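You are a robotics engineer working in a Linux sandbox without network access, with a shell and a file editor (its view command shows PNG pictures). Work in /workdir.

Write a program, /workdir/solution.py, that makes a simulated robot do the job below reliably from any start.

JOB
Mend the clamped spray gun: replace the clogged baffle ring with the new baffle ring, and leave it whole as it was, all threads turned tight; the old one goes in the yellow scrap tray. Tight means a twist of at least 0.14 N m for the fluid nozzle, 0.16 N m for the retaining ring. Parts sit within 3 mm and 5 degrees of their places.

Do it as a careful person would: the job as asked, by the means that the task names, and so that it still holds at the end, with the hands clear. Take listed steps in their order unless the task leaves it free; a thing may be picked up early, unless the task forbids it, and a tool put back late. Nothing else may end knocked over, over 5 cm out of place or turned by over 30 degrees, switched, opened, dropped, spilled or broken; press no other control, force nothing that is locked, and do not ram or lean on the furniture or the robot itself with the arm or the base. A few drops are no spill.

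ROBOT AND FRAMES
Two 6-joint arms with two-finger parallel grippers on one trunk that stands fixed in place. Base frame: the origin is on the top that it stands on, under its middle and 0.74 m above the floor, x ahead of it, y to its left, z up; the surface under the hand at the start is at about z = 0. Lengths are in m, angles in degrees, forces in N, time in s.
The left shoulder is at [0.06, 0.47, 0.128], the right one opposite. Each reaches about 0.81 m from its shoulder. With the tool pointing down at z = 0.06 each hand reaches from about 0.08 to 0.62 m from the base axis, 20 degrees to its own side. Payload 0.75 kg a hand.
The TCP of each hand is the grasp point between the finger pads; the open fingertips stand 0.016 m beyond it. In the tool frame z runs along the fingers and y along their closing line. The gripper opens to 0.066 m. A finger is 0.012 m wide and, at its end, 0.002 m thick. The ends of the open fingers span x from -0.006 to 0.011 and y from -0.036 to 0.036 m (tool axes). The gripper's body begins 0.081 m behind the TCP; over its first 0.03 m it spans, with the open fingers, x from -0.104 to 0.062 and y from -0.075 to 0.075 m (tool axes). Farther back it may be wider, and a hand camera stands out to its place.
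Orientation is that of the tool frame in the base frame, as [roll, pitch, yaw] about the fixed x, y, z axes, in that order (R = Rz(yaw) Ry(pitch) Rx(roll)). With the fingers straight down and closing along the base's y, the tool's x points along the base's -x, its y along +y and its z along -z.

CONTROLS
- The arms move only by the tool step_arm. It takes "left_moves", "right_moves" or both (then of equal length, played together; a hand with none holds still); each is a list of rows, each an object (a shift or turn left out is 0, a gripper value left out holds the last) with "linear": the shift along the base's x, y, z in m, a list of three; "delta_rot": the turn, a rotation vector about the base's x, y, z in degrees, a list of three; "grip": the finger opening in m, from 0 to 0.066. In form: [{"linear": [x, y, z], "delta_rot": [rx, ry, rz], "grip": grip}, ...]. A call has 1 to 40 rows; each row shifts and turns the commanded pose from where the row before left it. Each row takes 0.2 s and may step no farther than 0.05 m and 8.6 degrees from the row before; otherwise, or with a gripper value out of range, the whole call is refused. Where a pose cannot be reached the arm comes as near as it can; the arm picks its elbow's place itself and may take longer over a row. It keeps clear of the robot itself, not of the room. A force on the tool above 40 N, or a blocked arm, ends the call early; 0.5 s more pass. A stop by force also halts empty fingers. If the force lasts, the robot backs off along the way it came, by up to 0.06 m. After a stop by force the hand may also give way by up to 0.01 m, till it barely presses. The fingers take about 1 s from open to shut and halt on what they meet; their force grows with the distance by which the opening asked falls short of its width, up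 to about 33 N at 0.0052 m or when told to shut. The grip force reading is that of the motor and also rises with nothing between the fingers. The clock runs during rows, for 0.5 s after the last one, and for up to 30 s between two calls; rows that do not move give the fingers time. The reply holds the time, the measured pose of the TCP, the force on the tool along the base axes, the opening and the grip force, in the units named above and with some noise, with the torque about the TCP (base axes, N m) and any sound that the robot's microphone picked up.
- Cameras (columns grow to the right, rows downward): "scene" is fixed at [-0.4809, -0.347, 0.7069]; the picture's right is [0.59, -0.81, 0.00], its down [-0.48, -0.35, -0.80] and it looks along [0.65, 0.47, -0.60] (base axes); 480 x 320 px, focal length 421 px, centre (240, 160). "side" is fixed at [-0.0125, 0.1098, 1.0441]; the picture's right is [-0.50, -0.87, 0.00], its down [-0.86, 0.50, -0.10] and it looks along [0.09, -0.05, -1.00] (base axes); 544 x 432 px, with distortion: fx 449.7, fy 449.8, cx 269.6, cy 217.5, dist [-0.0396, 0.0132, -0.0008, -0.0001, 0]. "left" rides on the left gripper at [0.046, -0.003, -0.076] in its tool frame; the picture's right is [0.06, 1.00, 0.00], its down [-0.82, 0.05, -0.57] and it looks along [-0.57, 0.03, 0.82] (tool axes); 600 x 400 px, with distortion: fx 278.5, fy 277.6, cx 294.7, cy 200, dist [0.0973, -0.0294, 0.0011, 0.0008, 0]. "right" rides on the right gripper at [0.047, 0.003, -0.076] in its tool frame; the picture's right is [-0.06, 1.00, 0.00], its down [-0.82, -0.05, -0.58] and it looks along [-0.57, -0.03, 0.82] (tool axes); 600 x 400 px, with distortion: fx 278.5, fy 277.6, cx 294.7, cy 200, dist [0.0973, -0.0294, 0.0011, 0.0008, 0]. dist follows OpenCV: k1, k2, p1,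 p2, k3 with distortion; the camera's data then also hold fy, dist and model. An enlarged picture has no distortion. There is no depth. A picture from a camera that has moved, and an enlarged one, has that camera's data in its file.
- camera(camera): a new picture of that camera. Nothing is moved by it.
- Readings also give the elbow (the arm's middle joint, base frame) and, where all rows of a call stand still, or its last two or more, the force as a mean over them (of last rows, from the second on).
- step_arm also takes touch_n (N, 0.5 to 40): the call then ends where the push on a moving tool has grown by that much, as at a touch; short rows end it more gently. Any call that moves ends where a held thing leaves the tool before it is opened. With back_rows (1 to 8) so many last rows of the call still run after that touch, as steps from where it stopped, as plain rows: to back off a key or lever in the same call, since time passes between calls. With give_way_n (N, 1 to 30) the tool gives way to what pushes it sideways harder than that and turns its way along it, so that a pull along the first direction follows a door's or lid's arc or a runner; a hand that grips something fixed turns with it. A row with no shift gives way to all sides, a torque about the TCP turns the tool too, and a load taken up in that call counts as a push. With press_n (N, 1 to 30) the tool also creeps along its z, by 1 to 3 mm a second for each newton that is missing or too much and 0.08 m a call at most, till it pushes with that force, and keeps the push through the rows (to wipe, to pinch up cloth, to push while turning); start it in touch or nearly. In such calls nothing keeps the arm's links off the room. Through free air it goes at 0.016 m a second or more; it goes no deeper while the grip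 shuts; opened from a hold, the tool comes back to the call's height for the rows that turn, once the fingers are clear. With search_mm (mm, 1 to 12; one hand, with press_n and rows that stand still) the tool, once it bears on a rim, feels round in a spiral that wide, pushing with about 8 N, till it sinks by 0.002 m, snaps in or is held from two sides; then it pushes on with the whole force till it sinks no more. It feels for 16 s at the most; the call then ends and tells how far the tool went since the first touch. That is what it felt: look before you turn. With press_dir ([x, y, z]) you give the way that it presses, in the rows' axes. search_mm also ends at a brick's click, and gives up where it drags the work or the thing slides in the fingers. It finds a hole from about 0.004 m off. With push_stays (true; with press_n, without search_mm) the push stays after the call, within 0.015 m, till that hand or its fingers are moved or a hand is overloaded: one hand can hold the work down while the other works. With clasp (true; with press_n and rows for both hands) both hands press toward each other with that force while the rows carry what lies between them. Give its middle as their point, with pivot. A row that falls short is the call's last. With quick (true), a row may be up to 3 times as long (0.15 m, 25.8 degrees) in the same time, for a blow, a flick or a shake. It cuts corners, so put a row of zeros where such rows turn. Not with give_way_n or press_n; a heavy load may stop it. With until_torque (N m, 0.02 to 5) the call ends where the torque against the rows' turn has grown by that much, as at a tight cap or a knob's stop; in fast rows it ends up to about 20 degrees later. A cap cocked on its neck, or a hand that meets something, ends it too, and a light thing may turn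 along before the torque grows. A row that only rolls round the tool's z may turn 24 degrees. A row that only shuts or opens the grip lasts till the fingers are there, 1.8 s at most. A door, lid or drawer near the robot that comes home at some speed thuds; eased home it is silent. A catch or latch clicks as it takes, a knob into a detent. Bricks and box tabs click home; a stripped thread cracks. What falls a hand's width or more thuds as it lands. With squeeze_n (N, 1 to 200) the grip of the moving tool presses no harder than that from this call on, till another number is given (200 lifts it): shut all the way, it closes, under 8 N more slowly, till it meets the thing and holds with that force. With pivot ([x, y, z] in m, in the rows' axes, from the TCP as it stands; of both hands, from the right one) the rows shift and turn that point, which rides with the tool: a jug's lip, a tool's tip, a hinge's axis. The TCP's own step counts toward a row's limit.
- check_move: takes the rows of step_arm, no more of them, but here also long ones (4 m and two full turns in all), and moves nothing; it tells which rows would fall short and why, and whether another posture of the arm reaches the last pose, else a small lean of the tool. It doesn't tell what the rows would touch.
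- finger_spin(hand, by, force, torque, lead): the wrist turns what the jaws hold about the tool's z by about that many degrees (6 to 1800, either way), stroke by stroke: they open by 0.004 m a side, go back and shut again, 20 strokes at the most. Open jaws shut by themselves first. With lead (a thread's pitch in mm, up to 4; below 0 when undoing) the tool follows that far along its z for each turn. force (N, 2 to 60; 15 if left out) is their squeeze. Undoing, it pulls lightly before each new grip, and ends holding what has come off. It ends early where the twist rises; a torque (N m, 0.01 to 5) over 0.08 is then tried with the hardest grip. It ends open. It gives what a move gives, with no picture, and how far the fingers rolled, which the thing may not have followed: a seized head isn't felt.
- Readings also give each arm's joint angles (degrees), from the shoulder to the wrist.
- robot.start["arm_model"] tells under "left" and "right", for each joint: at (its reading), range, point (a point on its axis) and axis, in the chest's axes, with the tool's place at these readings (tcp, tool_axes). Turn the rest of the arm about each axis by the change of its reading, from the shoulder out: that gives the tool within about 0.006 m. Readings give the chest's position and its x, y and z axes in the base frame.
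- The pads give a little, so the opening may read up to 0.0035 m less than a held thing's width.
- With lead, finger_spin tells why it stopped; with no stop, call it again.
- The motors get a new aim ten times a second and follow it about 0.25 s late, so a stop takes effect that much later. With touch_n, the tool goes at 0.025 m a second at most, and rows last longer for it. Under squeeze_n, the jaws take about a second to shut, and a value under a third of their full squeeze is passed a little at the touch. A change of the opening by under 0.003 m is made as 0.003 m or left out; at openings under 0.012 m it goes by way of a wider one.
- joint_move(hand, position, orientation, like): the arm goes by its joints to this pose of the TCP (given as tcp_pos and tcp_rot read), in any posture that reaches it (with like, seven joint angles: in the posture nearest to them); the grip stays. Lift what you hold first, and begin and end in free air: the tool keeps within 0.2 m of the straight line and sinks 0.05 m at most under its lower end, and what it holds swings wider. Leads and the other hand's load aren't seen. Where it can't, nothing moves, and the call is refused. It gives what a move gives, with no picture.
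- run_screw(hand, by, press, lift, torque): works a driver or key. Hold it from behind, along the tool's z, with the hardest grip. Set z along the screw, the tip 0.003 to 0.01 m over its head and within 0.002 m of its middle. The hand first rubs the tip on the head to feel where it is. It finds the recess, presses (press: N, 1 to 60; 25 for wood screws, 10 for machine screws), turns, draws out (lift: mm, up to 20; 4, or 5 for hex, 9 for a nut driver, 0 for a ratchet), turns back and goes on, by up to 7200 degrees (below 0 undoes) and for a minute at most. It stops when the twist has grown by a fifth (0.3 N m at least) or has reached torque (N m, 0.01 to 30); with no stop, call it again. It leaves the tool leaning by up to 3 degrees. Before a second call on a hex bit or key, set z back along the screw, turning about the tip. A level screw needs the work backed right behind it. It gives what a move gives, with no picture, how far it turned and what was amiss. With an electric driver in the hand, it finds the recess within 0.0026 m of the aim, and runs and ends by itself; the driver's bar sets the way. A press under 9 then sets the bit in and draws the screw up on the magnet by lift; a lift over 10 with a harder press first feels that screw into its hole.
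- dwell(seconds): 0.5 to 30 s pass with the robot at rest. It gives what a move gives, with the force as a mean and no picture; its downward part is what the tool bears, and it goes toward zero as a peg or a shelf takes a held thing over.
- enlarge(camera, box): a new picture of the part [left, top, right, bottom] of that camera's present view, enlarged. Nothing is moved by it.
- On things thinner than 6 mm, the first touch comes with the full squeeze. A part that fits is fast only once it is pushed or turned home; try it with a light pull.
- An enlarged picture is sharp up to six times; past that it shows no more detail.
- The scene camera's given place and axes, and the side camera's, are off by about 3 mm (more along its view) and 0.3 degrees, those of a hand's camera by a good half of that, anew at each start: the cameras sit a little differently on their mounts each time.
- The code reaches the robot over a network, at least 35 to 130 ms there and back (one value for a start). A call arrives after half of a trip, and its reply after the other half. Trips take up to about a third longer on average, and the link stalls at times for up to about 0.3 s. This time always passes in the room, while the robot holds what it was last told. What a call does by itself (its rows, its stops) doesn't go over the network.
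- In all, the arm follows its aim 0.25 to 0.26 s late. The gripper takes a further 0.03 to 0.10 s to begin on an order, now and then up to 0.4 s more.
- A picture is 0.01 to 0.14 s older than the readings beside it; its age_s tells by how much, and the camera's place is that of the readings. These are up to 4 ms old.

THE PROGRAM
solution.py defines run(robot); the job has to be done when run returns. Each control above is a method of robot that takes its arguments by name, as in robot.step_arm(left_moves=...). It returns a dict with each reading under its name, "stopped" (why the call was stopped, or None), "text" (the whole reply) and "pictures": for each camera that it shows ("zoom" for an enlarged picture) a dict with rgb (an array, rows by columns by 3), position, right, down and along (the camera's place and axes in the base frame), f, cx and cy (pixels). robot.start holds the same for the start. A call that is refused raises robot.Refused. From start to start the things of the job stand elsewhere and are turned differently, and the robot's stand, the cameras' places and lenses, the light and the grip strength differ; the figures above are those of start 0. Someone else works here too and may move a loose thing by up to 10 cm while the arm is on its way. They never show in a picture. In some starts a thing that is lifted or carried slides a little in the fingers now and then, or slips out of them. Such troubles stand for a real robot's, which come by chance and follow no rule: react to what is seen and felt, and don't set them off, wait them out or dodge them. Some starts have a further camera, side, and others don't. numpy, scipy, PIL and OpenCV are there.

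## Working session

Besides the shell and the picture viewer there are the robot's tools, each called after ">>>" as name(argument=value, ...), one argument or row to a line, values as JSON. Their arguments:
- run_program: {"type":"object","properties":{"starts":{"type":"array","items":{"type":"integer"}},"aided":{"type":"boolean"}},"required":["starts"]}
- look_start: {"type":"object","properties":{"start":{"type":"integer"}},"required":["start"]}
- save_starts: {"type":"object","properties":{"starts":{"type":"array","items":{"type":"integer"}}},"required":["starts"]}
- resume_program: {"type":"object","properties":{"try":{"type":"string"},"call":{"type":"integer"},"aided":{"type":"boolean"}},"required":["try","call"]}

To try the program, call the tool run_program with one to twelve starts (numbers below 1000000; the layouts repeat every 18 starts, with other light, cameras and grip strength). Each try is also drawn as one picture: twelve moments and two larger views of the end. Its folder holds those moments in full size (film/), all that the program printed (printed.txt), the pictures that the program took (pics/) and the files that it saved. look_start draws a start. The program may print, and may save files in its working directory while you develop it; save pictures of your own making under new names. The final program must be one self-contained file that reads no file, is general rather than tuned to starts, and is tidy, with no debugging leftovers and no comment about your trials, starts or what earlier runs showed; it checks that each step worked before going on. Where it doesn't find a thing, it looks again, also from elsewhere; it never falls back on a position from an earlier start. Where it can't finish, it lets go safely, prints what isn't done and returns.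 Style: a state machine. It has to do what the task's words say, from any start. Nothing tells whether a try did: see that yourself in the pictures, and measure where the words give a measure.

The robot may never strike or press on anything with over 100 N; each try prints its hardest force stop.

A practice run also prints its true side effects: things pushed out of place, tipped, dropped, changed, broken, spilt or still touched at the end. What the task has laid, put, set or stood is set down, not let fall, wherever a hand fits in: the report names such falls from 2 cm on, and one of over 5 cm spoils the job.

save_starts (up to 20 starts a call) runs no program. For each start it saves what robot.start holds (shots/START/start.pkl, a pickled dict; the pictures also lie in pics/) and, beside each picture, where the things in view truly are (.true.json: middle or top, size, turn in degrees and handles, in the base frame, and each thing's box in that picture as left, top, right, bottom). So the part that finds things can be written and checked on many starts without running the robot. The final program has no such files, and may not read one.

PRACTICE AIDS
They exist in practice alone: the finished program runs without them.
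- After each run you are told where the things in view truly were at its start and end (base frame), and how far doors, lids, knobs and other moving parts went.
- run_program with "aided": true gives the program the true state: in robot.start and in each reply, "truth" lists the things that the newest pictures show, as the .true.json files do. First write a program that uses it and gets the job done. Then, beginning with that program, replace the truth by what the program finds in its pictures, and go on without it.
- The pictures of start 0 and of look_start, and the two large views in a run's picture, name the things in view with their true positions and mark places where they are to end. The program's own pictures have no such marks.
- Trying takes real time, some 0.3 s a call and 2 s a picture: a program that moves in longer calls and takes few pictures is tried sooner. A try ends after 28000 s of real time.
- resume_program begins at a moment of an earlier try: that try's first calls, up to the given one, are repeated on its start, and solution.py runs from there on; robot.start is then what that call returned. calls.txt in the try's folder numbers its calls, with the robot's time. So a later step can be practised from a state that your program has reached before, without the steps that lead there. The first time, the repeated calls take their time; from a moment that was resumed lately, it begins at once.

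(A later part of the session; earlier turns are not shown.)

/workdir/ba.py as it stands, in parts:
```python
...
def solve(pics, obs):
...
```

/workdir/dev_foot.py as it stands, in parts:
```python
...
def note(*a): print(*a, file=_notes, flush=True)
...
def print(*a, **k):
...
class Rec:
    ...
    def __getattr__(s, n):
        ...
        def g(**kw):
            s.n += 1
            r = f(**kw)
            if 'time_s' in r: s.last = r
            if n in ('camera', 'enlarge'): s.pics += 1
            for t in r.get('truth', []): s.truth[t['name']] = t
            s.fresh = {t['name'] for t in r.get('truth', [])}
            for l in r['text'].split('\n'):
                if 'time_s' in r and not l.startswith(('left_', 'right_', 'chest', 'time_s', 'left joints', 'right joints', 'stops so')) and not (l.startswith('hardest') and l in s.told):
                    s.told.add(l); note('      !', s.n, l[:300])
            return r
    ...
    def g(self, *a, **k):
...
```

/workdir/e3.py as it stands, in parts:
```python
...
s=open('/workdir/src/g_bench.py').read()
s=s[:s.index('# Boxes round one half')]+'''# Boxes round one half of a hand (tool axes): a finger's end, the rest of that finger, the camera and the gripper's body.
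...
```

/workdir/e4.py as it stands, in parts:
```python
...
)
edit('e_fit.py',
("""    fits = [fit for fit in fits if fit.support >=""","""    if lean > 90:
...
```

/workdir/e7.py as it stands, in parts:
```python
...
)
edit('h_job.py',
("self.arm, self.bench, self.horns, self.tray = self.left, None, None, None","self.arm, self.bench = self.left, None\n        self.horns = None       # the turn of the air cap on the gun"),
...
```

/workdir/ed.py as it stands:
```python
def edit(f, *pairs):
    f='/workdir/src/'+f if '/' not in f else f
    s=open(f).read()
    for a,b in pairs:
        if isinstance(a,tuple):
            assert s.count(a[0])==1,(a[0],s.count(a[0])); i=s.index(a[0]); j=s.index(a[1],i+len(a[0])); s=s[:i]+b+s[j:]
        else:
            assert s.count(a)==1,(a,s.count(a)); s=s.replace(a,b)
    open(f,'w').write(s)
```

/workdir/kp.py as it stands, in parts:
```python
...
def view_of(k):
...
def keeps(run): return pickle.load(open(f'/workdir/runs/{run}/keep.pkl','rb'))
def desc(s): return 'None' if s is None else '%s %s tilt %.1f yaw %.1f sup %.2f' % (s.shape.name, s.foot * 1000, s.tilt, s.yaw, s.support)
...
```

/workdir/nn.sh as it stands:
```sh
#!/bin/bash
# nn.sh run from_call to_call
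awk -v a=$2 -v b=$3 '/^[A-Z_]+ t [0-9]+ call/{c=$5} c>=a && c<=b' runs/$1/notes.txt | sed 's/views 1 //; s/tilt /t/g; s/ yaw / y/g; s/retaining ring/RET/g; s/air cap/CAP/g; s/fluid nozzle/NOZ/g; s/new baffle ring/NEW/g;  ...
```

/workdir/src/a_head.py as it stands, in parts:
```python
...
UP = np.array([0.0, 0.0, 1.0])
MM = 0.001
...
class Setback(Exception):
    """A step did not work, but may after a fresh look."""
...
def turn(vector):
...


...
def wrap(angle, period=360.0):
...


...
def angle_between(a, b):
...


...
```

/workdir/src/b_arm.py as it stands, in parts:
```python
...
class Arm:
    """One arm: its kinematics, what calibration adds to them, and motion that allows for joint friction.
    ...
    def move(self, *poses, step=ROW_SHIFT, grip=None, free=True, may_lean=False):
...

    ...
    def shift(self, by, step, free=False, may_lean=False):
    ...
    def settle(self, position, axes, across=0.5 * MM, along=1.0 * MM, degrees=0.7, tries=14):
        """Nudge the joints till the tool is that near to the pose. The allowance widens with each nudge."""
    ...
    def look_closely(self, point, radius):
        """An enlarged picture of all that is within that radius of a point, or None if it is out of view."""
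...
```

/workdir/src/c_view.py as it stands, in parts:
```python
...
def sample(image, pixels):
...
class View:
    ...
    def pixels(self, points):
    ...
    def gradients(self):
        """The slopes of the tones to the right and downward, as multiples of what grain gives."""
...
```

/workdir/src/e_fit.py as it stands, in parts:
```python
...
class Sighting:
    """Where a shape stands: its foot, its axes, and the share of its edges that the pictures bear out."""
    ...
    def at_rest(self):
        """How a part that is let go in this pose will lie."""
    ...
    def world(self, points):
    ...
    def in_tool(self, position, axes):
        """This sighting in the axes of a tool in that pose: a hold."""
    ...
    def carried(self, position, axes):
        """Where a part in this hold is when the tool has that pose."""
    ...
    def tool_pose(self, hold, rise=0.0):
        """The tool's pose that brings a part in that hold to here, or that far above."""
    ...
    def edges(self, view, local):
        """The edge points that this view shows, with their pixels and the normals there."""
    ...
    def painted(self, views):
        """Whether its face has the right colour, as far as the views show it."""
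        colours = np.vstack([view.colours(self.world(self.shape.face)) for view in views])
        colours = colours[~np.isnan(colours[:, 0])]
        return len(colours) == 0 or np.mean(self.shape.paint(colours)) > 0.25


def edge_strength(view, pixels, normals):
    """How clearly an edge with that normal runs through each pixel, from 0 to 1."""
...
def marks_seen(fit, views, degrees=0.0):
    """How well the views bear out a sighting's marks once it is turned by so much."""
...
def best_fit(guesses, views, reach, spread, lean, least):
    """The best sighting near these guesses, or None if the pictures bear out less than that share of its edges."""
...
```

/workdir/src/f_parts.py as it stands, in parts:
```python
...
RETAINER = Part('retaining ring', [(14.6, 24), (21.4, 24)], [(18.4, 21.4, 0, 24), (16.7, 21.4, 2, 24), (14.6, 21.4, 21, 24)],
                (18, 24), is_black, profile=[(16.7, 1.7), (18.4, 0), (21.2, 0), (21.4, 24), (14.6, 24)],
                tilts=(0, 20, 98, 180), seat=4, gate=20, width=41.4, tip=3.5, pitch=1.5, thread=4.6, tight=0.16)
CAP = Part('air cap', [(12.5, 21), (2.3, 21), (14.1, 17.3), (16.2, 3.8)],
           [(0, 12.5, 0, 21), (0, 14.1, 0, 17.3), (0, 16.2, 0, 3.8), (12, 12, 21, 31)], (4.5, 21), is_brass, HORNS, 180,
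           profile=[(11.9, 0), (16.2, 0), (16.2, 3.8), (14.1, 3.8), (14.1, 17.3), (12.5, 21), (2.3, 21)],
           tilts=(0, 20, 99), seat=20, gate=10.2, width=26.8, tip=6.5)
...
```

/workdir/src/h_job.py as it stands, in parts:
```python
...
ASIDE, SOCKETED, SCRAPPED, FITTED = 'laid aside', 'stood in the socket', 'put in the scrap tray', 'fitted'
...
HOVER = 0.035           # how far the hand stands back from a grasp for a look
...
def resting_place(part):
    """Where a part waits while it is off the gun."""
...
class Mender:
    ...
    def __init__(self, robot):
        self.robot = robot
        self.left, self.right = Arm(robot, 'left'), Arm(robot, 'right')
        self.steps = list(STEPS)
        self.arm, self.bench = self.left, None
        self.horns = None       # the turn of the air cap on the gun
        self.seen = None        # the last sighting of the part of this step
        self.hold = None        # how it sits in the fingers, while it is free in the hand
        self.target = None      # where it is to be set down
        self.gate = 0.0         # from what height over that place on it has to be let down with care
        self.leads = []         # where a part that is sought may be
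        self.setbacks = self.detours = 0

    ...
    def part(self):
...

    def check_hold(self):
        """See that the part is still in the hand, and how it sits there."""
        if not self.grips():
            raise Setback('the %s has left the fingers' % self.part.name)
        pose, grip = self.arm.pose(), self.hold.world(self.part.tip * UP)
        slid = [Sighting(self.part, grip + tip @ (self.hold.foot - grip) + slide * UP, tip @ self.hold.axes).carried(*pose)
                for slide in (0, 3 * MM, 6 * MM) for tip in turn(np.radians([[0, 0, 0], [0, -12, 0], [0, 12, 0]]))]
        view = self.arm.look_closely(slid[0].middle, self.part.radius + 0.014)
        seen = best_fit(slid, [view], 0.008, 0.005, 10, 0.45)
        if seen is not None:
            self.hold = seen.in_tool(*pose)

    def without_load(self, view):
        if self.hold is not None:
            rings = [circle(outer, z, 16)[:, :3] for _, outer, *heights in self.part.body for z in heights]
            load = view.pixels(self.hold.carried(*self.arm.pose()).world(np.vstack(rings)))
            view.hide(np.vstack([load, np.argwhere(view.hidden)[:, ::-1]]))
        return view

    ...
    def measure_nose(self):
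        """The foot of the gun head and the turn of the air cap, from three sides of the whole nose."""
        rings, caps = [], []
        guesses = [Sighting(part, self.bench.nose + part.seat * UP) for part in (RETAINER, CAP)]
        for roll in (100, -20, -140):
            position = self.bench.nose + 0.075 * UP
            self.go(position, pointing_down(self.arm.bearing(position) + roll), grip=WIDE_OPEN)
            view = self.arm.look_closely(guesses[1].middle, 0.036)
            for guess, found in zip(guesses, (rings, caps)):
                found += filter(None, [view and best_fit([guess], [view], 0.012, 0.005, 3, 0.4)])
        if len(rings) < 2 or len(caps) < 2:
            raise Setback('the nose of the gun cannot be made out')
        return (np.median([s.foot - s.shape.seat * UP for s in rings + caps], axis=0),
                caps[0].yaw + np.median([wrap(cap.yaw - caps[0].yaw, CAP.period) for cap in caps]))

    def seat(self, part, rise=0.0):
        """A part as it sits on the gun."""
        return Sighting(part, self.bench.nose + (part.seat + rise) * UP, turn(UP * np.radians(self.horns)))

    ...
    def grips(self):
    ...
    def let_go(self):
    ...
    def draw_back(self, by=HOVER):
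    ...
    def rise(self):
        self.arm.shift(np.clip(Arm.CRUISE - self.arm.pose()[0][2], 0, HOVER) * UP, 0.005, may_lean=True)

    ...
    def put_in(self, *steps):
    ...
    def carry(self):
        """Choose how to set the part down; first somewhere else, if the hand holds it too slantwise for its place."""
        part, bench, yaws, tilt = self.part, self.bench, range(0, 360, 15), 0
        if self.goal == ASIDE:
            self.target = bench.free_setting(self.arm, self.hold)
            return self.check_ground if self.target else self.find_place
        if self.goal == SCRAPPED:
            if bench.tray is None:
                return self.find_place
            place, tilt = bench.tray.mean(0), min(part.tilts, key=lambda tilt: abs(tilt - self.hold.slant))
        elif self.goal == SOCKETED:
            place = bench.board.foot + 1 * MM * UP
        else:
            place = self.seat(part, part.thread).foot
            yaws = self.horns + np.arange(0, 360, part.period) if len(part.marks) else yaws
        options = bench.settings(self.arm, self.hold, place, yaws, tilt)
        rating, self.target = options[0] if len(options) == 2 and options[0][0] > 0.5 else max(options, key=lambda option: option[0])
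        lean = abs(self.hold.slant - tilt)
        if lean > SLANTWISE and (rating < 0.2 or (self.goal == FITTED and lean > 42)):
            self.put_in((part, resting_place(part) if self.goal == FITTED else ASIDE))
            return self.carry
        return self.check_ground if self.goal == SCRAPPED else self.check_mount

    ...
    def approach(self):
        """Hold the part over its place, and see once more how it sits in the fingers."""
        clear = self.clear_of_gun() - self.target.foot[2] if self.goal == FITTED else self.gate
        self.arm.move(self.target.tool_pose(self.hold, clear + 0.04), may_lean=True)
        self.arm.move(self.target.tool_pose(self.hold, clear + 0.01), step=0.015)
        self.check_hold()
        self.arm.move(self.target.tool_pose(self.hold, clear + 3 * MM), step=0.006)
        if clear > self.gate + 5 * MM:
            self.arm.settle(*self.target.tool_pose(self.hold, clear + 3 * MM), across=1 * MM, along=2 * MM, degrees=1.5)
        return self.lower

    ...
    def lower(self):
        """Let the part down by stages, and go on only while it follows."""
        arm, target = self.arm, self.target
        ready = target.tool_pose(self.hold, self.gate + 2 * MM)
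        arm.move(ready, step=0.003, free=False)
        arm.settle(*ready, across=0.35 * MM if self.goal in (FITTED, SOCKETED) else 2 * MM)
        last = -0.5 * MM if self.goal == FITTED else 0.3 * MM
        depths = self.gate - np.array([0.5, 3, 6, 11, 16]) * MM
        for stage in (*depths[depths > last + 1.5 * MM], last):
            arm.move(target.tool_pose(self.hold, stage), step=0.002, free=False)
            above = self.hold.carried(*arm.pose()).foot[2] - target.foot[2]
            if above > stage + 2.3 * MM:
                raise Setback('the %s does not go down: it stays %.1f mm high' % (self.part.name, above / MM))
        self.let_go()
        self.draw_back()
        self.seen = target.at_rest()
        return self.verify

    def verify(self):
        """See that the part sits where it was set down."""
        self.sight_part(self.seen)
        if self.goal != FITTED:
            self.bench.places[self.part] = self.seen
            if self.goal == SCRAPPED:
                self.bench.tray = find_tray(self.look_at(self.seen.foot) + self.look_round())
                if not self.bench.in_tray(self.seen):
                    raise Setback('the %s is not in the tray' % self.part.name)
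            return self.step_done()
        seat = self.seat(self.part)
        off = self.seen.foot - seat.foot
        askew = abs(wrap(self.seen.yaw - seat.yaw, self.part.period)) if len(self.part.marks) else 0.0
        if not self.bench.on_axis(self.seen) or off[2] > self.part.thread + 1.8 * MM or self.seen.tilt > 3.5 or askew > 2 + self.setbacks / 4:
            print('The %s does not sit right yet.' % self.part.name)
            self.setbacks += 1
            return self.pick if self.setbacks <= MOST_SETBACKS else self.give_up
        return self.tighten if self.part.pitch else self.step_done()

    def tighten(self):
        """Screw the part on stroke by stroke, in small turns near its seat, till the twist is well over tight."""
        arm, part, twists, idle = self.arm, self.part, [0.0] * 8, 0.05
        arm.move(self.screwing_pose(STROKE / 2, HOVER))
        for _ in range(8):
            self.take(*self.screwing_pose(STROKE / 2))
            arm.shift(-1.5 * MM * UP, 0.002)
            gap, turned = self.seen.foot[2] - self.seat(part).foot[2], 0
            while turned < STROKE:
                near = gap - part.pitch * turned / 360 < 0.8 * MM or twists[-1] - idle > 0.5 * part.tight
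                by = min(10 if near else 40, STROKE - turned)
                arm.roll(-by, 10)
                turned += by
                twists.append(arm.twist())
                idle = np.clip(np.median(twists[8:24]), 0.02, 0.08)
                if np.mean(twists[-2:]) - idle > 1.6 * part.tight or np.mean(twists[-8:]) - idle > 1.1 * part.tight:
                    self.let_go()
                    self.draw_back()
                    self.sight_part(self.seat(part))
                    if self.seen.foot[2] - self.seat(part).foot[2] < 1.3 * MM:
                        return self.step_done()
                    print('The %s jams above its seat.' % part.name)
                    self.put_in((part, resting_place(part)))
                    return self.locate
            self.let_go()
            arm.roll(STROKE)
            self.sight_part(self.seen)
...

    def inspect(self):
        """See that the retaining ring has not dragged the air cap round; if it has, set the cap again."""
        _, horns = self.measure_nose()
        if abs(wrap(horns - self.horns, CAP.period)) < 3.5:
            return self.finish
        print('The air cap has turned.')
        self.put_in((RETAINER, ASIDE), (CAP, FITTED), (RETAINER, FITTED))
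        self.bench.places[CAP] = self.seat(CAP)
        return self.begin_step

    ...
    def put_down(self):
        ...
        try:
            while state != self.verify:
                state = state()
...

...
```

View /workdir/view/a.png

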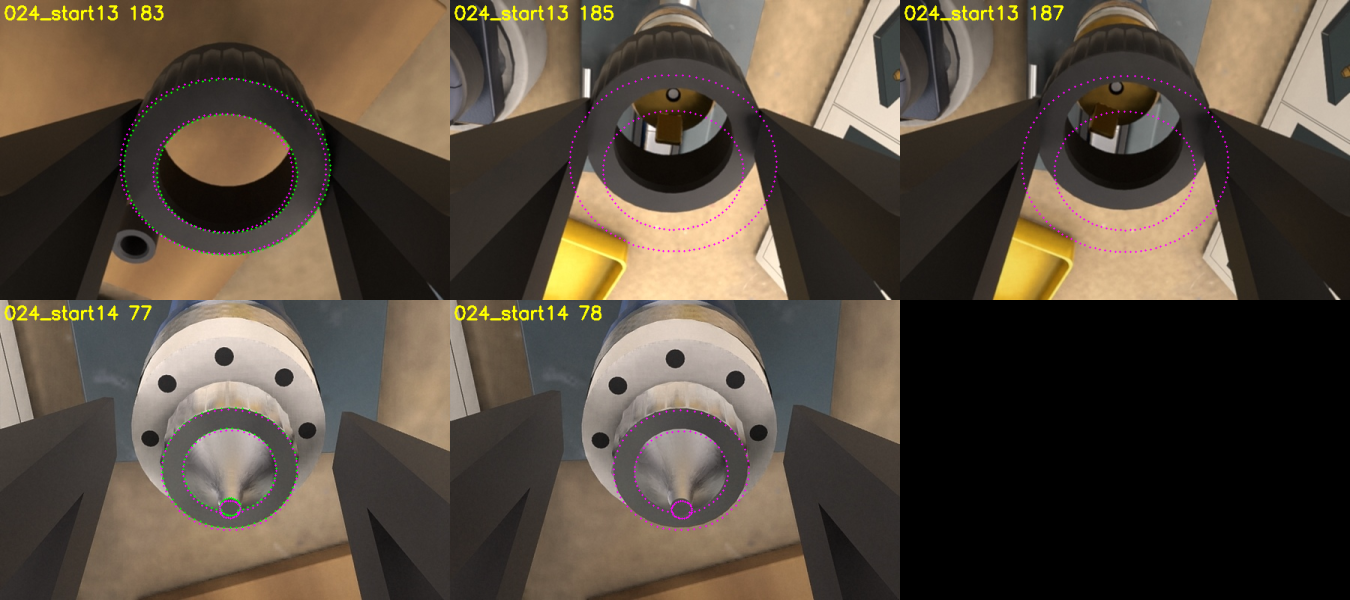

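```bash
cd /workdir && cat > /tmp/e.py <<'EOF'
from ed import edit
edit('e_fit.py',
('''        """Whether its face has the right colour, as far as the views show it."""''','''        """Whether its face has the right colour, in light or in shade, as far as the views show it."""'''),
('np.mean(self.shape.paint(colours)) > 0.25','np.mean(self.shape.paint(colours) | self.shape.paint(1.8 * colours)) > 0.25'))
edit('h_job.py',
(('''    def check_hold(self):''','''    def without_load'''),'''    def check_hold(self):
        """See that the part is still in the hand, and whether it can be made out how it sits there."""
        if not self.grips():
            raise Setback('the %s has left the fingers' % self.part.name)
        pose, pads = self.arm.pose(), self.hold.world(self.part.tip * UP)
        view = self.arm.look_closely(self.hold.carried(*pose).middle, self.part.radius + 0.016)
        for slides, swings in ((range(0, 7, 3), range(-12, 13, 12)), (range(-6, 22, 3), range(-45, 46, 15))):
            guesses = [Sighting(self.part, pads + tipped @ (self.hold.foot - pads) + slide * MM * UP, tipped @ self.hold.axes).carried(*pose)
                       for slide in slides for tipped in turn(np.outer(np.radians(swings), [0, 1, 0]))]
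            seen = best_fit(sorted(guesses, key=lambda guess: guess.tilt), [view], 0.009, 0.005, 10, 0.45)
            if seen is not None:
                self.hold = seen.in_tool(*pose)
                return True
        return False

'''),
('''        self.arm.shift(np.clip(Arm.CRUISE - self.arm.pose()[0][2], 0, HOVER) * UP, 0.005, may_lean=True)''',
 '''        self.arm.shift(np.clip(Arm.CRUISE - self.arm.pose()[0][2], 0, 0.06) * UP, 0.005, may_lean=True)

    def sinks(self, height, allowance):
        """Let the part down to that height over its place, and tell whether it gets there."""
        self.arm.move(self.target.tool_pose(self.hold, height), step=0.002, free=False)
        return self.hold.carried(*self.arm.pose()).foot[2] - self.target.foot[2] < height + allowance

    def leave(self):
        self.let_go()
        self.draw_back()
        self.seen = self.target.at_rest()'''),
(('''        self.arm.move(self.target.tool_pose(self.hold, clear + 0.04), may_lean=True)''','''        self.arm.move(self.target.tool_pose(self.hold, clear + 3 * MM), step=0.006)'''),
'''        planned = self.hold
        for height in (0.035, 0.01):
            self.arm.move(self.target.tool_pose(self.hold, clear + height), step=height, may_lean=height > 0.01)
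            if not self.check_hold():
                if self.goal != FITTED:
                    return self.feel_down
                self.put_in((self.part, resting_place(self.part)))
                raise Setback('the %s cannot be made out in the fingers' % self.part.name)
            if angle_between(self.hold.axes[:, 2], planned.axes[:, 2]) > 10:
                raise Setback('the %s has tipped in the fingers' % self.part.name)
'''),
(('''        arm, target = self.arm, self.target
''','''    def verify(self):'''),'''        ready = self.target.tool_pose(self.hold, self.gate + 2 * MM)
        self.arm.move(ready, step=0.003, free=False)
        self.arm.settle(*ready, across=0.35 * MM if self.goal in (FITTED, SOCKETED) else 2 * MM)
        last = -0.3 * MM if self.goal == FITTED else 0.3 * MM
        heights = self.gate - np.array([0.5, 3, 6, 11, 16]) * MM
        if not (all(self.sinks(height, 2.6 * MM) for height in heights[heights > last + 1.5 * MM]) and self.sinks(last, 3.2 * MM)):
            raise Setback('the %s does not go down' % self.part.name)
        self.leave()
        return self.verify

    def feel_down(self):
        """Let a part that cannot be made out in the fingers down till it touches, and look for it there."""
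        height = self.hold.carried(*self.arm.pose()).foot[2] - self.target.foot[2]
        while height > -0.01 and self.sinks(height, 2.6 * MM):
            height -= 3 * MM
        self.leave()
        return self.locate

'''),
('off[2] > self.part.thread + 1.8 * MM','off[2] > self.part.thread + 2.5 * MM'),
('self.seat(part).foot[2] < 1.3 * MM','self.seat(part).foot[2] < 2 * MM'),
('gap - part.pitch * turned / 360 < 0.8 * MM','gap - part.pitch * turned / 360 < 1.2 * MM'),
('''            while state != self.verify:''','''            while self.hold is not None:'''),
# the cap's lead
('''        self.horns = None       # the turn of the air cap on the gun
''','''        self.horns = None       # the turn of the air cap on the gun
        self.drag = 0.0         # how far it is dragged round while the retaining ring is put on
'''),
('turn(UP * np.radians(self.horns)))','turn(UP * np.radians(self.horns - self.drag)))'),
('yaws = self.horns + np.arange(0, 360, part.period) if len(part.marks) else yaws','yaws = self.seat(part).yaw + np.arange(0, 360, part.period) if len(part.marks) else yaws'),
('''        _, horns = self.measure_nose()
        if abs(wrap(horns - self.horns, CAP.period)) < 3.5:
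            return self.finish
        print('The air cap has turned.')
''','''        turned = wrap(self.measure_nose()[1] - self.horns, CAP.period)
        if abs(turned) < 3.7:
            return self.finish
        print('The air cap has turned.')
        self.drag = np.clip(self.drag + 0.7 * turned, -4, 4)
'''),
('''        return (np.median([s.foot - s.shape.seat * UP for s in rings + caps], axis=0),
                caps[0].yaw + np.median(''','''        return (np.median([s.foot - s.shape.seat * UP for s in rings + caps], axis=0),
                caps[0].yaw + np.median('''))
edit('/workdir/dev_foot.py',
('''            for t in r.get('truth', []): s.truth[t['name']] = t
''','''            for t in r.get('truth', []):
                o = s.truth.get(t['name'])
                if o and t['name'] == 'air cap' and 0.139 < t['foot_top_z'][0] < 0.142 and o['yaw'] != t['yaw']: note('      capyaw', s.n, t['yaw'], n, len(kw.get('left_moves', [])))
                s.truth[t['name']] = t
'''))
EOF
PYTHONPATH=/workdir python3 /tmp/e.py; ./build.sh; cat > t36.py <<'EOF'
from kp import *
for k in keeps('024_start13'):
    if k['pic'] in (185,187,191):
        v=view_of(k); g=Sighting(RETAINER,*k['guess']); pose=k['tool']; hold=g.in_tool(*pose); pads=hold.world(RETAINER.tip*UP); t=time.time()
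        gs=[Sighting(RETAINER, pads + tp @ (hold.foot - pads) + sl * MM * UP, tp @ hold.axes).carried(*pose) for sl in range(-6,22,3) for tp in turn(np.outer(np.radians(range(-45,46,15)), [0, 1, 0]))]
        print(desc(best_fit(sorted(gs,key=lambda g:g.tilt),[v],.009,.005,10,.45)),k['truth']['foot_top_z'],time.time()-t)
EOF
python3 t36.py
```

```text
1962 solution.py
retaining ring [129.44  39.19 167.28] tilt 3.6 yaw -14.7 sup 0.81 [0.166, 0.193] 1.4131643772125244
retaining ring [132.69  37.15 165.82] tilt 0.3 yaw -14.9 sup 0.79 [0.166, 0.19] 1.4266619682312012
retaining ring [129.2   38.31 164.95] tilt 0.4 yaw -15.0 sup 0.79 [0.165, 0.189] 1.371758222579956
```

>>> run_program(
  starts=[4,6,13,15,0,1,3,5],
  aided=true,
)

```text
start 4: the program ran to its end; ended at 925 s after 621 calls; force stops 0; side effects: none; picture: runs/025_start4/film.png
truly, at the start (base frame, m): new baffle ring middle [0.226, 0.227, 0.017], turned -27.0 degrees; air cap middle [0.179, 0.04, 0.155], turned -90.0 degrees; retaining ring middle [0.179, 0.04, 0.136], turned -90.0 degrees; scrap top [0.159, -0.217, 0.004], turned -70.0 degrees; spray gun leaflet middle [0.394, 0.08, 0.133], turned -87.0 degrees; clamped spray gun middle [0.179, 0.01, 0.068], turned -90.0 degrees; gun parts board middle [0.141, 0.236, 0.014], turned -81.0 degrees; yellow scrap tray middle [0.159, -0.217, 0.015], turned -70.0 degrees
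truly, at the end (base frame, m): new baffle ring middle [0.178, 0.04, 0.135], turned 45.0 degrees; air cap middle [0.179, 0.04, 0.155], turned 92.0 degrees; fluid nozzle middle [0.179, 0.04, 0.142], turned -75.0 degrees; retaining ring middle [0.179, 0.04, 0.136], turned -82.0 degrees; clogged baffle ring middle [0.161, -0.215, 0.009], turned -105.0 degrees; scrap top [0.159, -0.217, 0.004], turned -70.0 degrees; gun parts board middle [0.141, 0.237, 0.014], turned -81.0 degrees; spray gun leaflet middle [0.394, 0.08, 0.133], turned -87.0 degrees; yellow scrap tray middle [0.159, -0.217, 0.015], turned -70.0 degrees; clamped spray gun middle [0.179, 0.01, 0.068], turned -90.0 degrees
Done.

start 6: the program ran to its end; ended at 883 s after 650 calls; force stops 0; side effects: none; picture: runs/025_start6/film.png
truly, at the start (base frame, m): new baffle ring middle [0.066, 0.175, 0.017], turned -82.0 degrees; air cap middle [0.179, 0.04, 0.155], turned -90.0 degrees; retaining ring middle [0.179, 0.04, 0.136], turned -90.0 degrees; scrap top [0.144, -0.185, 0.004], turned -85.0 degrees; spray gun leaflet middle [0.365, 0.009, 0.133], turned -89.0 degrees; clamped spray gun middle [0.179, 0.01, 0.068], turned -90.0 degrees; yellow scrap tray middle [0.144, -0.185, 0.015], turned -85.0 degrees; gun parts board middle [0.096, 0.266, 0.014], turned -63.0 degrees
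truly, at the end (base frame, m): new baffle ring middle [0.179, 0.041, 0.135], turned 1.0 degrees; air cap middle [0.179, 0.04, 0.155], turned -85.0 degrees; fluid nozzle middle [0.179, 0.04, 0.142], turned -72.0 degrees; retaining ring middle [0.179, 0.04, 0.136], turned -95.0 degrees; clogged baffle ring middle [0.14, -0.179, 0.009], turned -90.0 degrees; scrap top [0.144, -0.185, 0.004], turned -85.0 degrees; gun parts board middle [0.097, 0.265, 0.014], turned -63.0 degrees; yellow scrap tray middle [0.144, -0.185, 0.015], turned -85.0 degrees; clamped spray gun middle [0.179, 0.01, 0.068], turned -90.0 degrees; spray gun leaflet middle [0.365, 0.009, 0.133], turned -89.0 degrees
Done.

start 13: the program ran to its end; ended at 865 s after 646 calls; force stops 0; side effects: none; picture: runs/025_start13/film.png
truly, at the start (base frame, m): new baffle ring middle [0.017, 0.227, 0.014], turned -109.0 degrees; air cap middle [0.129, 0.04, 0.155], turned -90.0 degrees; retaining ring middle [0.129, 0.04, 0.136], turned -90.0 degrees; scrap top [0.03, -0.196, 0.004], turned -110.0 degrees; spray gun leaflet middle [0.346, 0.035, 0.133], turned -94.0 degrees; gun parts board middle [0.107, 0.211, 0.014], turned -96.0 degrees; lacquer bottle middle [0.129, -0.71, 0.02], turned -180.0 degrees; clamped spray gun middle [0.129, 0.01, 0.068], turned -90.0 degrees
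truly, at the end (base frame, m): new baffle ring middle [0.13, 0.04, 0.135], turned -43.0 degrees; air cap middle [0.129, 0.04, 0.156], turned -91.0 degrees; fluid nozzle middle [0.129, 0.04, 0.142], turned -17.0 degrees; retaining ring middle [0.129, 0.04, 0.136], turned -62.0 degrees; clogged baffle ring middle [0.026, -0.193, 0.009], turned -74.0 degrees; scrap top [0.03, -0.196, 0.004], turned -110.0 degrees; gun parts board middle [0.107, 0.211, 0.014], turned -96.0 degrees; spray gun leaflet middle [0.346, 0.035, 0.133], turned -94.0 degrees; clamped spray gun middle [0.129, 0.01, 0.068], turned -90.0 degrees; yellow scrap tray middle [0.03, -0.196, 0.015], turned -110.0 degrees
Done.

start 15: the program ran to its end; ended at 724 s after 587 calls; force stops 0; side effects: none; picture: runs/025_start15/film.png
truly, at the start (base frame, m): new baffle ring middle [0.08, 0.283, 0.014], turned -31.0 degrees; air cap middle [0.179, 0.04, 0.155], turned -90.0 degrees; retaining ring middle [0.179, 0.04, 0.136], turned -90.0 degrees; scrap top [0.118, -0.202, 0.004], turned -94.0 degrees; spray gun leaflet middle [0.394, 0.061, 0.133], turned -96.0 degrees; gun parts board middle [0.163, 0.24, 0.014], turned -102.0 degrees; clamped spray gun middle [0.179, 0.01, 0.068], turned -90.0 degrees; lacquer bottle middle [0.179, -0.71, 0.02], turned -180.0 degrees; red touch-up bottle middle [0.079, -0.7, 0.02], turned -180.0 degrees
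truly, at the end (base frame, m): new baffle ring middle [0.179, 0.04, 0.135], turned 44.0 degrees; air cap middle [0.18, 0.253, 0.028], turned -120.0 degrees; fluid nozzle middle [0.196, 0.198, 0.031], turned -88.0 degrees; retaining ring middle [0.133, 0.205, 0.024], turned -59.0 degrees; clogged baffle ring middle [0.121, -0.2, 0.009], turned -88.0 degrees; scrap top [0.118, -0.202, 0.004], turned -94.0 degrees; gun parts board middle [0.163, 0.24, 0.014], turned -102.0 degrees; spray gun leaflet middle [0.394, 0.061, 0.133], turned -96.0 degrees; clamped spray gun middle [0.179, 0.01, 0.068], turned -90.0 degrees; yellow scrap tray middle [0.118, -0.202, 0.015], turned -94.0 degrees
Not done: new baffle ring not fitted; fluid nozzle not fitte

start 0: the program ran to its end; ended at 979 s after 696 calls; force stops 0; side effects: none; picture: runs/025_start0/film.png
truly, at the start (base frame, m): new baffle ring middle [0.111, 0.226, 0.017], turned -48.0 degrees; air cap middle [0.179, 0.04, 0.155], turned -90.0 degrees; retaining ring middle [0.179, 0.04, 0.136], turned -90.0 degrees; scrap top [0.135, -0.203, 0.004], turned -83.0 degrees; spray gun leaflet middle [0.397, 0.097, 0.133], turned -104.0 degrees; clamped spray gun middle [0.179, 0.01, 0.068], turned -90.0 degrees; gun parts board middle [0.143, 0.277, 0.014], turned -84.0 degrees; yellow scrap tray middle [0.135, -0.203, 0.015], turned -83.0 degrees
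truly, at the end (base frame, m): new baffle ring middle [0.179, 0.04, 0.135], turned -45.0 degrees; air cap middle [0.179, 0.04, 0.156], turned -91.0 degrees; fluid nozzle middle [0.179, 0.04, 0.142], turned -88.0 degrees; retaining ring middle [0.179, 0.04, 0.136], turned 174.0 degrees; clogged baffle ring middle [0.138, -0.199, 0.009], turned -90.0 degrees; scrap top [0.135, -0.203, 0.004], turned -83.0 degrees; gun parts board middle [0.142, 0.278, 0.014], turned -84.0 degrees; spray gun leaflet middle [0.397, 0.097, 0.133], turned -104.0 degrees; clamped spray gun middle [0.179, 0.01, 0.068], turned -90.0 degrees; yellow scrap tray middle [0.135, -0.203, 0.015], turned -83.0 degrees
Done.

start 1: the program ran to its end; ended at 849 s after 633 calls; force stops 0; side effects: none; picture: runs/025_start1/film.png
truly, at the start (base frame, m): new baffle ring middle [0.067, 0.294, 0.017], turned -15.0 degrees; air cap middle [0.129, 0.04, 0.155], turned -90.0 degrees; retaining ring middle [0.129, 0.04, 0.136], turned -90.0 degrees; scrap top [0.093, -0.238, 0.004], turned -96.0 degrees; spray gun leaflet middle [0.345, 0.099, 0.133], turned -88.0 degrees; gun parts board middle [0.013, 0.269, 0.014], turned -96.0 degrees; lacquer bottle middle [0.129, -0.71, 0.02], turned -180.0 degrees; clamped spray gun middle [0.129, 0.01, 0.068], turned -90.0 degrees; yellow scrap tray middle [0.093, -0.238, 0.015], turned -96.0 degrees
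truly, at the end (base frame, m): new baffle ring middle [0.129, 0.039, 0.135], turned 0.0 degrees; air cap middle [0.129, 0.04, 0.156], turned -91.0 degrees; fluid nozzle middle [0.129, 0.04, 0.142], turned -111.0 degrees; retaining ring middle [0.129, 0.04, 0.136], turned -167.0 degrees; clogged baffle ring middle [0.097, -0.232, 0.009], turned -90.0 degrees; scrap top [0.093, -0.238, 0.004], turned -96.0 degrees; spray gun leaflet middle [0.345, 0.099, 0.133], turned -88.0 degrees; gun parts board middle [0.013, 0.267, 0.014], turned -97.0 degrees; yellow scrap tray middle [0.093, -0.238, 0.015], turned -96.0 degrees; clamped spray gun middle [0.129, 0.01, 0.068], turned -90.0 degrees
Done.

start 3: the program ran to its end; ended at 1234 s after 880 calls; force stops 0; side effects: none; picture: runs/025_start3/film.png
truly, at the start (base frame, m): new baffle ring middle [0.15, 0.189, 0.017], turned 150.0 degrees; air cap middle [0.129, 0.04, 0.155], turned -90.0 degrees; retaining ring middle [0.129, 0.04, 0.136], turned -90.0 degrees; scrap top [0.158, -0.226, 0.004], turned -82.0 degrees; spray gun leaflet middle [0.333, 0.081, 0.133], turned -94.0 degrees; clamped spray gun middle [0.129, 0.01, 0.068], turned -90.0 degrees; yellow scrap tray middle [0.158, -0.226, 0.015], turned -82.0 degrees; gun parts board middle [0.083, 0.248, 0.014], turned -76.0 degrees
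truly, at the end (base frame, m): new baffle ring middle [0.129, 0.042, 0.135], turned -44.0 degrees; air cap middle [0.13, 0.041, 0.156], turned -93.0 degrees; fluid nozzle middle [0.13, 0.041, 0.142], turned -163.0 degrees; retaining ring middle [0.13, 0.041, 0.136], turned 171.0 degrees; clogged baffle ring middle [0.161, -0.225, 0.009], turned -105.0 degrees; scrap top [0.158, -0.226, 0.004], turned -82.0 degrees; gun parts board middle [0.083, 0.25, 0.014], turned -76.0 degrees; spray gun leaflet middle [0.333, 0.081, 0.133], turned -94.0 degrees; yellow scrap tray middle [0.158, -0.226, 0.015], turned -82.0 degrees; clamped spray gun middle [0.13, 0.011, 0.068], turned -89.0 degrees
Done.

start 5: the program ran to its end; ended at 801 s after 582 calls; force stops 0; side effects: none; picture: runs/025_start5/film.png
truly, at the start (base frame, m): new baffle ring middle [0.09, 0.278, 0.017], turned -66.0 degrees; air cap middle [0.179, 0.04, 0.155], turned -90.0 degrees; retaining ring middle [0.179, 0.04, 0.136], turned -90.0 degrees; scrap top [0.101, -0.213, 0.004], turned -82.0 degrees; gun parts board middle [0.159, 0.23, 0.014], turned -100.0 degrees; spray gun leaflet middle [0.396, -0.013, 0.133], turned -95.0 degrees; clamped spray gun middle [0.179, 0.01, 0.068], turned -90.0 degrees; lacquer bottle middle [0.179, -0.71, 0.02], turned -180.0 degrees
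truly, at the end (base frame, m): new baffle ring middle [0.179, 0.04, 0.135], turned -90.0 degrees; air cap middle [0.179, 0.04, 0.156], turned -89.0 degrees; fluid nozzle middle [0.179, 0.04, 0.142], turned -85.0 degrees; retaining ring middle [0.179, 0.04, 0.136], turned -81.0 degrees; clogged baffle ring middle [0.097, -0.212, 0.009], turned -90.0 degrees; scrap top [0.101, -0.213, 0.004], turned -82.0 degrees; gun parts board middle [0.159, 0.23, 0.014], turned -100.0 degrees; clamped spray gun middle [0.179, 0.01, 0.068], turned -90.0 degrees; yellow scrap tray middle [0.101, -0.213, 0.015], turned -82.0 degrees; spray gun leaflet middle [0.396, -0.013, 0.133], turned -95.0 degrees
Done.
```

```bash
cd /workdir && python3 sm.py 025; for s in 6 3 4; do echo == $s; grep -E "capyaw|^[A-Z_]+ t.*(RET|retaining|CAP|air cap).*fitted|INSPECT" runs/025_start$s/notes.txt | sed -E 's/.*capyaw ([0-9]+) (\S+) \S+ ([0-9]+)/\1:\2(\3)/; s/^([A-Z_]{4})[A-Z_]* t [0-9]+ call ([0-9]+).*/\1\2/' | tr '\n' ' '; echo; done; ./nn.sh 025_start15 300 345 | grep -v "settle\|mv" | head -24
```

```text
025_start0 OK 978.7 696 F13 .18/.28/.23 .16/.28/.74 | verify@514 The CAP does not sit right yet.; search@549 RET/fitted 
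025_start1 OK 849.0 633 F14 .17/.31/.25 .21/.35/.33 |  
025_start3 OK 1233.9 880 F15 .08/.26/.30 .14/.31/.52 .21/.31/.42 | search@503 RET/fitted; inspect@645 The CAP has turned.; verify@719 The CAP does not sit right yet. 
025_start4 OK 924.8 621 F15 .15/.33/.15 .27/.28/.21 .27/.30/.79 | tighten@328 left arm was stopped: stopped in row 1 (left hand): held thing left to; search@445 CAP/fitted 
025_start5 OK 801.0 582 F14 .14/.22/.29 .26/.37/.76 |  
025_start6 OK 882.6 650 F22 .10/.22/.34 .13/.29/.37 | lower@226 NOZ does not go down 
025_start13 OK 865.2 646 F13 .17/.29/.35 .16/.26/.49 |  
025_start15 FAIL 724.4 587 F15  | verify@316 The NEW does not sit right yet.; verify@351 The NEW does not sit right yet.; verify@388 The NEW does not sit right yet.; verify@415 The NEW does not sit right yet.; verify@451 The NEW does not sit right yet.; verify@481 The NEW does not sit right yet.; verify@520 The NEW does not sit right yet. ...3 more
== 6
140:-86.0(1) BEGI469 LOCA469 PICK471 LIFT480 CARR482 CHEC482 APPR484 LOWE490 VERI501 BEGI502 LOCA502 PICK504 LIFT516 CARR518 CHEC518 APPR520 LOWE526 540:-86.0(3) VERI543 TIGH544 555:-85.0(4) INSP643 
== 3
141:-91.0(1) BEGI469 LOCA469 PICK471 LIFT478 CARR480 CHEC480 APPR482 LOWE488 VERI500 BEGI501 LOCA501 SEAR503 EXAM517 LOCA523 PICK526 LIFT539 CARR541 CHEC541 APPR543 LOWE548 VERI560 TIGH561 586:-88.0(1) 608:-87.0(4) INSP645 699:-86.0(15) BEGI717 LOCA717 VERI719 PICK720 LIFT727 CARR729 CHEC729 APPR731 LOWE736 VERI744 BEGI745 LOCA745 PICK747 LIFT764 CARR766 CHEC766 APPR768 LOWE773 VERI793 TIGH794 831:-93.0(1) INSP873 
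== 4
BEGI443 LOCA443 SEAR445 EXAM459 LOCA466 PICK468 LIFT476 CARR478 CHEC478 APPR480 LOWE486 VERI494 BEGI495 LOCA495 PICK497 LIFT509 CARR511 CHEC511 APPR513 LOWE522 VERI534 TIGH535 547:92.0(4) INSP614 
APPROACH t 439 call 300 pic 72 NEW/fitted p [235.4 69.8 192.4] y29
 fit NEW [177.9 37.4 170.9] t0.8 y-136.1 sup 0.66 pic 73 TRUE [180. 38.] z 169 t1 y44.0
 fit NEW [175.7 41.4 144.7] t1.8 y-136.1 sup 0.81 pic 74 TRUE [177. 41.] z 143 t2 y44.0
LOWER t 443 call 305 pic 74 NEW/fitted p [181.3 43.8 155.4] y29
VERIFY t 455 call 316 pic 74 NEW/fitted p [196.8 52.9 176. ] y29
 fit NEW [177.3 39.3 132.2] t0.7 y-136.0 sup 0.91 pic 75 TRUE [179. 39.] z 130 t0 y44.0
 PRINT The NEW does not sit right yet.
PICK t 455 call 317 pic 75 NEW/fitted p [196.8 52.9 176. ] y29
 fit NEW [176.6 40.1 131.2] t0.6 y-136.0 sup 0.89 pic 76 TRUE [179. 39.] z 130 t0 y44.0
LIFT t 472 call 331 pic 76 NEW/fitted p [177. 39.1 156.7] y-70
 fit NEW [177. 39. 142.8] t0.7 y-136.1 sup 0.79 pic 77 TRUE [179. 39.] z 142 t0 y44.0
CARRY t 473 call 333 pic 77 NEW/fitted p [177.2 38.4 162.2] y-70
CHECK_MOUNT t 473 call 333 pic 77 NEW/fitted p [177.2 38.4 162.2] y-70
 fit gun head [177.2 40.4 121.3] t0.3 y0.0 sup 0.69 pic 78 
APPROACH t 476 call 335 pic 78 NEW/fitted p [185.2 19.2 225.2] y-70
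 fit NEW [178.1 38. 173.5] t0.8 y-135.9 sup 0.82 pic 79 TRUE [180. 38.] z 172 t1 y44.0
 fit NEW [177.2 40.6 149.1] t0.4 y-136.1 sup 0.83 pic 80 TRUE [179. 40.] z 148 t0 y44.0
LOWER t 480 call 340 pic 80 NEW/fitted p [177.8 39.9 158.4] y-69
```

```bash
cd /workdir && ./nn.sh 025_start15 55 55 | cut -c1-60;  grep -A1 "^VERIFY.*new" runs/025_start15/notes.txt | grep fit | cut -c24-140; python3 zb.py 025 024;  ./nn.sh 025_start4 325 350 | grep -v "settle\|mv" | cut -c1-150
```

```text
STUDY t 71 call 55 pic 25 RET/laid aside p [201.7 273.8 270.
 fit RET [177.4 40.2 122.8] t0.3 y-0.0 sup 0.57 pic 26 TRUE 
 fit CAP [177.3 40.3 139.4] t1.2 y88.9 sup 0.61 pic 26 TRUE 
 fit RET [176.7 40.8 124. ] t0.3 y-0.0 sup 0.51 pic 27 TRUE 
 fit CAP [176.6 40.4 139.8] t0.9 y89.0 sup 0.61 pic 27 TRUE 
 fit RET [177. 40.9 122.5] t0.3 y0.0 sup 0.54 pic 28 TRUE [1
 fit CAP [177. 41.2 138.8] t1.4 y-89.9 sup 0.61 pic 28 TRUE 
ic 74 new baffle ring/fitted p [196.8  52.9 176. ] yaw 29
 [177.3  39.3 132.2] tilt 0.7 yaw -136.0 sup 0.91 views 1 pic 75 TRUE [179.  39.] z 130 tilt 0 yaw 44.0
ic 80 new baffle ring/fitted p [176.8  40.9 184.8] yaw -70
 [176.7  41.  131.8] tilt 0.3 yaw -136.1 sup 0.94 views 1 pic 81 TRUE [179.  41.] z 130 tilt 0 yaw 44.0
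ic 86 new baffle ring/fitted p [177.7  39.7 186.4] yaw -70
 [177.4  40.2 132.1] tilt 0.4 yaw -136.0 sup 0.92 views 1 pic 87 TRUE [179.  40.] z 130 tilt 0 yaw 44.0
ic 92 new baffle ring/fitted p [176.   41.1 184.3] yaw -70
 [177.   39.9 131.7] tilt 0.2 yaw -137.0 sup 0.90 views 1 pic 93 TRUE [179.  39.] z 130 tilt 0 yaw 43.0
ic 98 new baffle ring/fitted p [176.2  39.4 183.9] yaw -69
 [176.2  40.  131.7] tilt 0.3 yaw -135.9 sup 0.93 views 1 pic 99 TRUE [178.  39.] z 130 tilt 0 yaw 44.0
ic 104 new baffle ring/fitted p [178.   40.2 182.6] yaw -69
 [177.5  39.8 131.7] tilt 0.2 yaw -135.9 sup 0.93 views 1 pic 105 TRUE [180.  39.] z 130 tilt 0 yaw 44.0
ic 110 new baffle ring/fitted p [175.5  40.7 183. ] yaw -73
 [176.3  40.7 132.3] tilt 0.5 yaw -135.7 sup 0.95 views 1 pic 111 TRUE [179.  40.] z 130 tilt 0 yaw 44.0
ic 116 new baffle ring/fitted p [176.7  40.8 184.4] yaw -70
 [176.2  40.4 131.6] tilt 0.2 yaw -136.1 sup 0.97 views 1 pic 117 TRUE [178.  40.] z 130 tilt 0 yaw 44.0
ic 122 new baffle ring/fitted p [178.   40.8 182.2] yaw -70
 [177.4  40.7 131.6] tilt 0.2 yaw -136.1 sup 0.89 views 1 pic 123 TRUE [179.  40.] z 130 tilt 0 yaw 44.0
16 study   Lret   Lair   Lflu   Lclo   Mhea   Vnew   Mthr   Vflu   Tflu   Mflu   Vair   Mair   Vret   Tret
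[  -0.5    0.1   -0.0    0.3    1.0    0.5    1.1   -0.5    3.7    0.5    0.5    0.6    0.4    4.8    0.3]
[   0.3    0.4    0.5    0.3    0.3    0.5    0.7    2.3    0.4    0.4    0.4    0.5    0.5    0.4    0.4]
[  -0.9   -0.7   -1.0   -0.2    0.6   -0.5    0.3   -5.2    3.1    0.0   -0.2   -0.2   -0.3    4.3   -0.3]
[   0.0    1.2    1.0    0.8    1.7    1.5    3.1    3.5    4.8    1.3    1.3    1.7    1.2    5.8    1.2]
Tflu Lflu 0.1 0.40 -0.4 1.1
Vflu Lflu 3.3 0.45 2.7 4.2
Tret Lret 0.3 0.28 0.0 0.9
Vret Lret 4.8 0.33 4.2 5.6
Vair Lair 0.5 0.58 -0.1 2.3
Vnew Mhea 0.5 0.36 0.2 1.7
Vnew Lflu 0.7 0.68 -0.3 2.9
Vnew Lair 1.0 0.73 0.1 2.8
VERIFY t 486 call 327 pic 80 NOZ/fitted p [182.5 41.2 192.1] y-70
 fit NOZ [183.2 40.3 128.8] t0.1 y75.0 sup 0.86 pic 81 TRUE [179. 40.] z 128 t0 y-59.0
TIGHTEN t 486 call 328 pic 81 NOZ/fitted p [182.5 41.2 192.1] y-70
0.02 0.03 0.04 -0.01 0.06 0.03 0.04 0.02 fit NOZ [183.4 39.5 127.3] t0.2 y75.0 sup 0.81 pic 82 TRUE [179. 40.] z 127 t0 y-15.0
0.04 0.04 0.03 0.04 0.01 0.05 0.04 0.07 fit NOZ [183.4 39.8 126.6] t0.0 y75.0 sup 0.81 pic 83 TRUE [179. 40.] z 126 t0 y30.0
0.02 0.02 0.01 0.08 0.05 0.04 0.04 0.05 fit NOZ [183.4 39.6 125.7] t0.0 y75.0 sup 0.87 pic 84 TRUE [179. 40.] z 125 t0 y75.0
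-0.01 0.00 -0.01 0.02 0.04 0.04 0.06 0.01 0.05 0.08 0.20 0.29 0.19 0.23 0.15 0.33 0.15 ! 414 stopped in row 1 (left hand): the hel
 PRINT Setback: the left arm was stopped: stopped in row 1 (left hand): the held thing left the tool; the commanded pose is now th
```

```bash
cd /workdir && cat > t37.py <<'EOF'
from kp import *
import glob
R=[]
for d in sorted(glob.glob('/workdir/runs/02[45]_start*')):
    run=d.split('/')[-1]; rows=[]
    for k in keeps(run):
        if k['name']=='air cap' and k['fit'] and k['truth'] and abs(k['truth']['foot_top_z'][0]-0.14)<0.0015 and len(rows)<12:
            v=view_of(k); f=Sighting(CAP,*k['fit']); a=np.arange(-8,8.1,0.5); sc=np.array([marks_seen(f,[v],x) for x in a])
            est=[0.0]
            for w,p in ((4,2),(6,2),(8,2),(8,4)):
                m=np.abs(a)<=w; l=(sc[m]-sc[m].min())**p; est.append(l@a[m]/l.sum())
            # edge offsets
            g=Sighting(CAP,f.foot,f.axes); tot=0
            for it in range(2):
                pts,px,n=g.edges(v,CAP.marks); off=np.linspace(-4,4,33)
                gx,gy=(sample(x,px[:,None]+n[:,None]*off[:,None]) for x in v.gradients()); s=np.linalg.norm(gx*n[:,None,:1]+gy*n[:,None,1:],axis=-1)
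                b=s.argmax(1); w=edge_strength(v,(px+n*off[b][:,None])[:,None],n[:,None])[:,0]*((b>0)&(b<32))
                W=g.world(pts); J=np.stack([np.sum((v.pixels(W+1e-5*dv)-px)*n,1)/1e-5 for dv in (np.cross(g.axes[:,2],W-g.foot)*np.radians(1),g.axes[:,0]*MM+0*W,g.axes[:,1]*MM+0*W,g.axes[:,2]*MM+0*W)],1); x=np.zeros(4)
                for _ in range(4):
                    t=w/(1+((off[b]-J@x)/1.0)**2); x=np.linalg.solve(J.T*t@J+np.diag([0.01,1,1,1]),J.T*t@off[b])
                tot+=x[0]; g=Sighting(CAP,g.foot+g.axes@x[1:]*MM,g.axes@turn(UP*np.radians(x[0])))
            est.append(tot)
            rows.append([wrap(f.yaw+e-k['truth']['yaw'],180) for e in est])
    rows=np.array(rows); R.append(rows)
np.set_printoptions(precision=2,suppress=True)
A=np.vstack(R); print(len(A),'mean',A.mean(0),'sd',A.std(0),'within-run sd',np.vstack([r-r.mean(0) for r in R]).std(0),'study mean sd',np.array([r[:3].mean(0) for r in R]).std(0))
EOF
python3 t37.py
```

```text
162 mean [0.08 0.07 0.07 0.08 0.04 0.27] sd [0.99 0.8  0.67 0.67 0.72 1.17] within-run sd [0.82 0.65 0.55 0.55 0.6  1.11] study mean sd [0.74 0.57 0.46 0.42 0.46 0.44]
```

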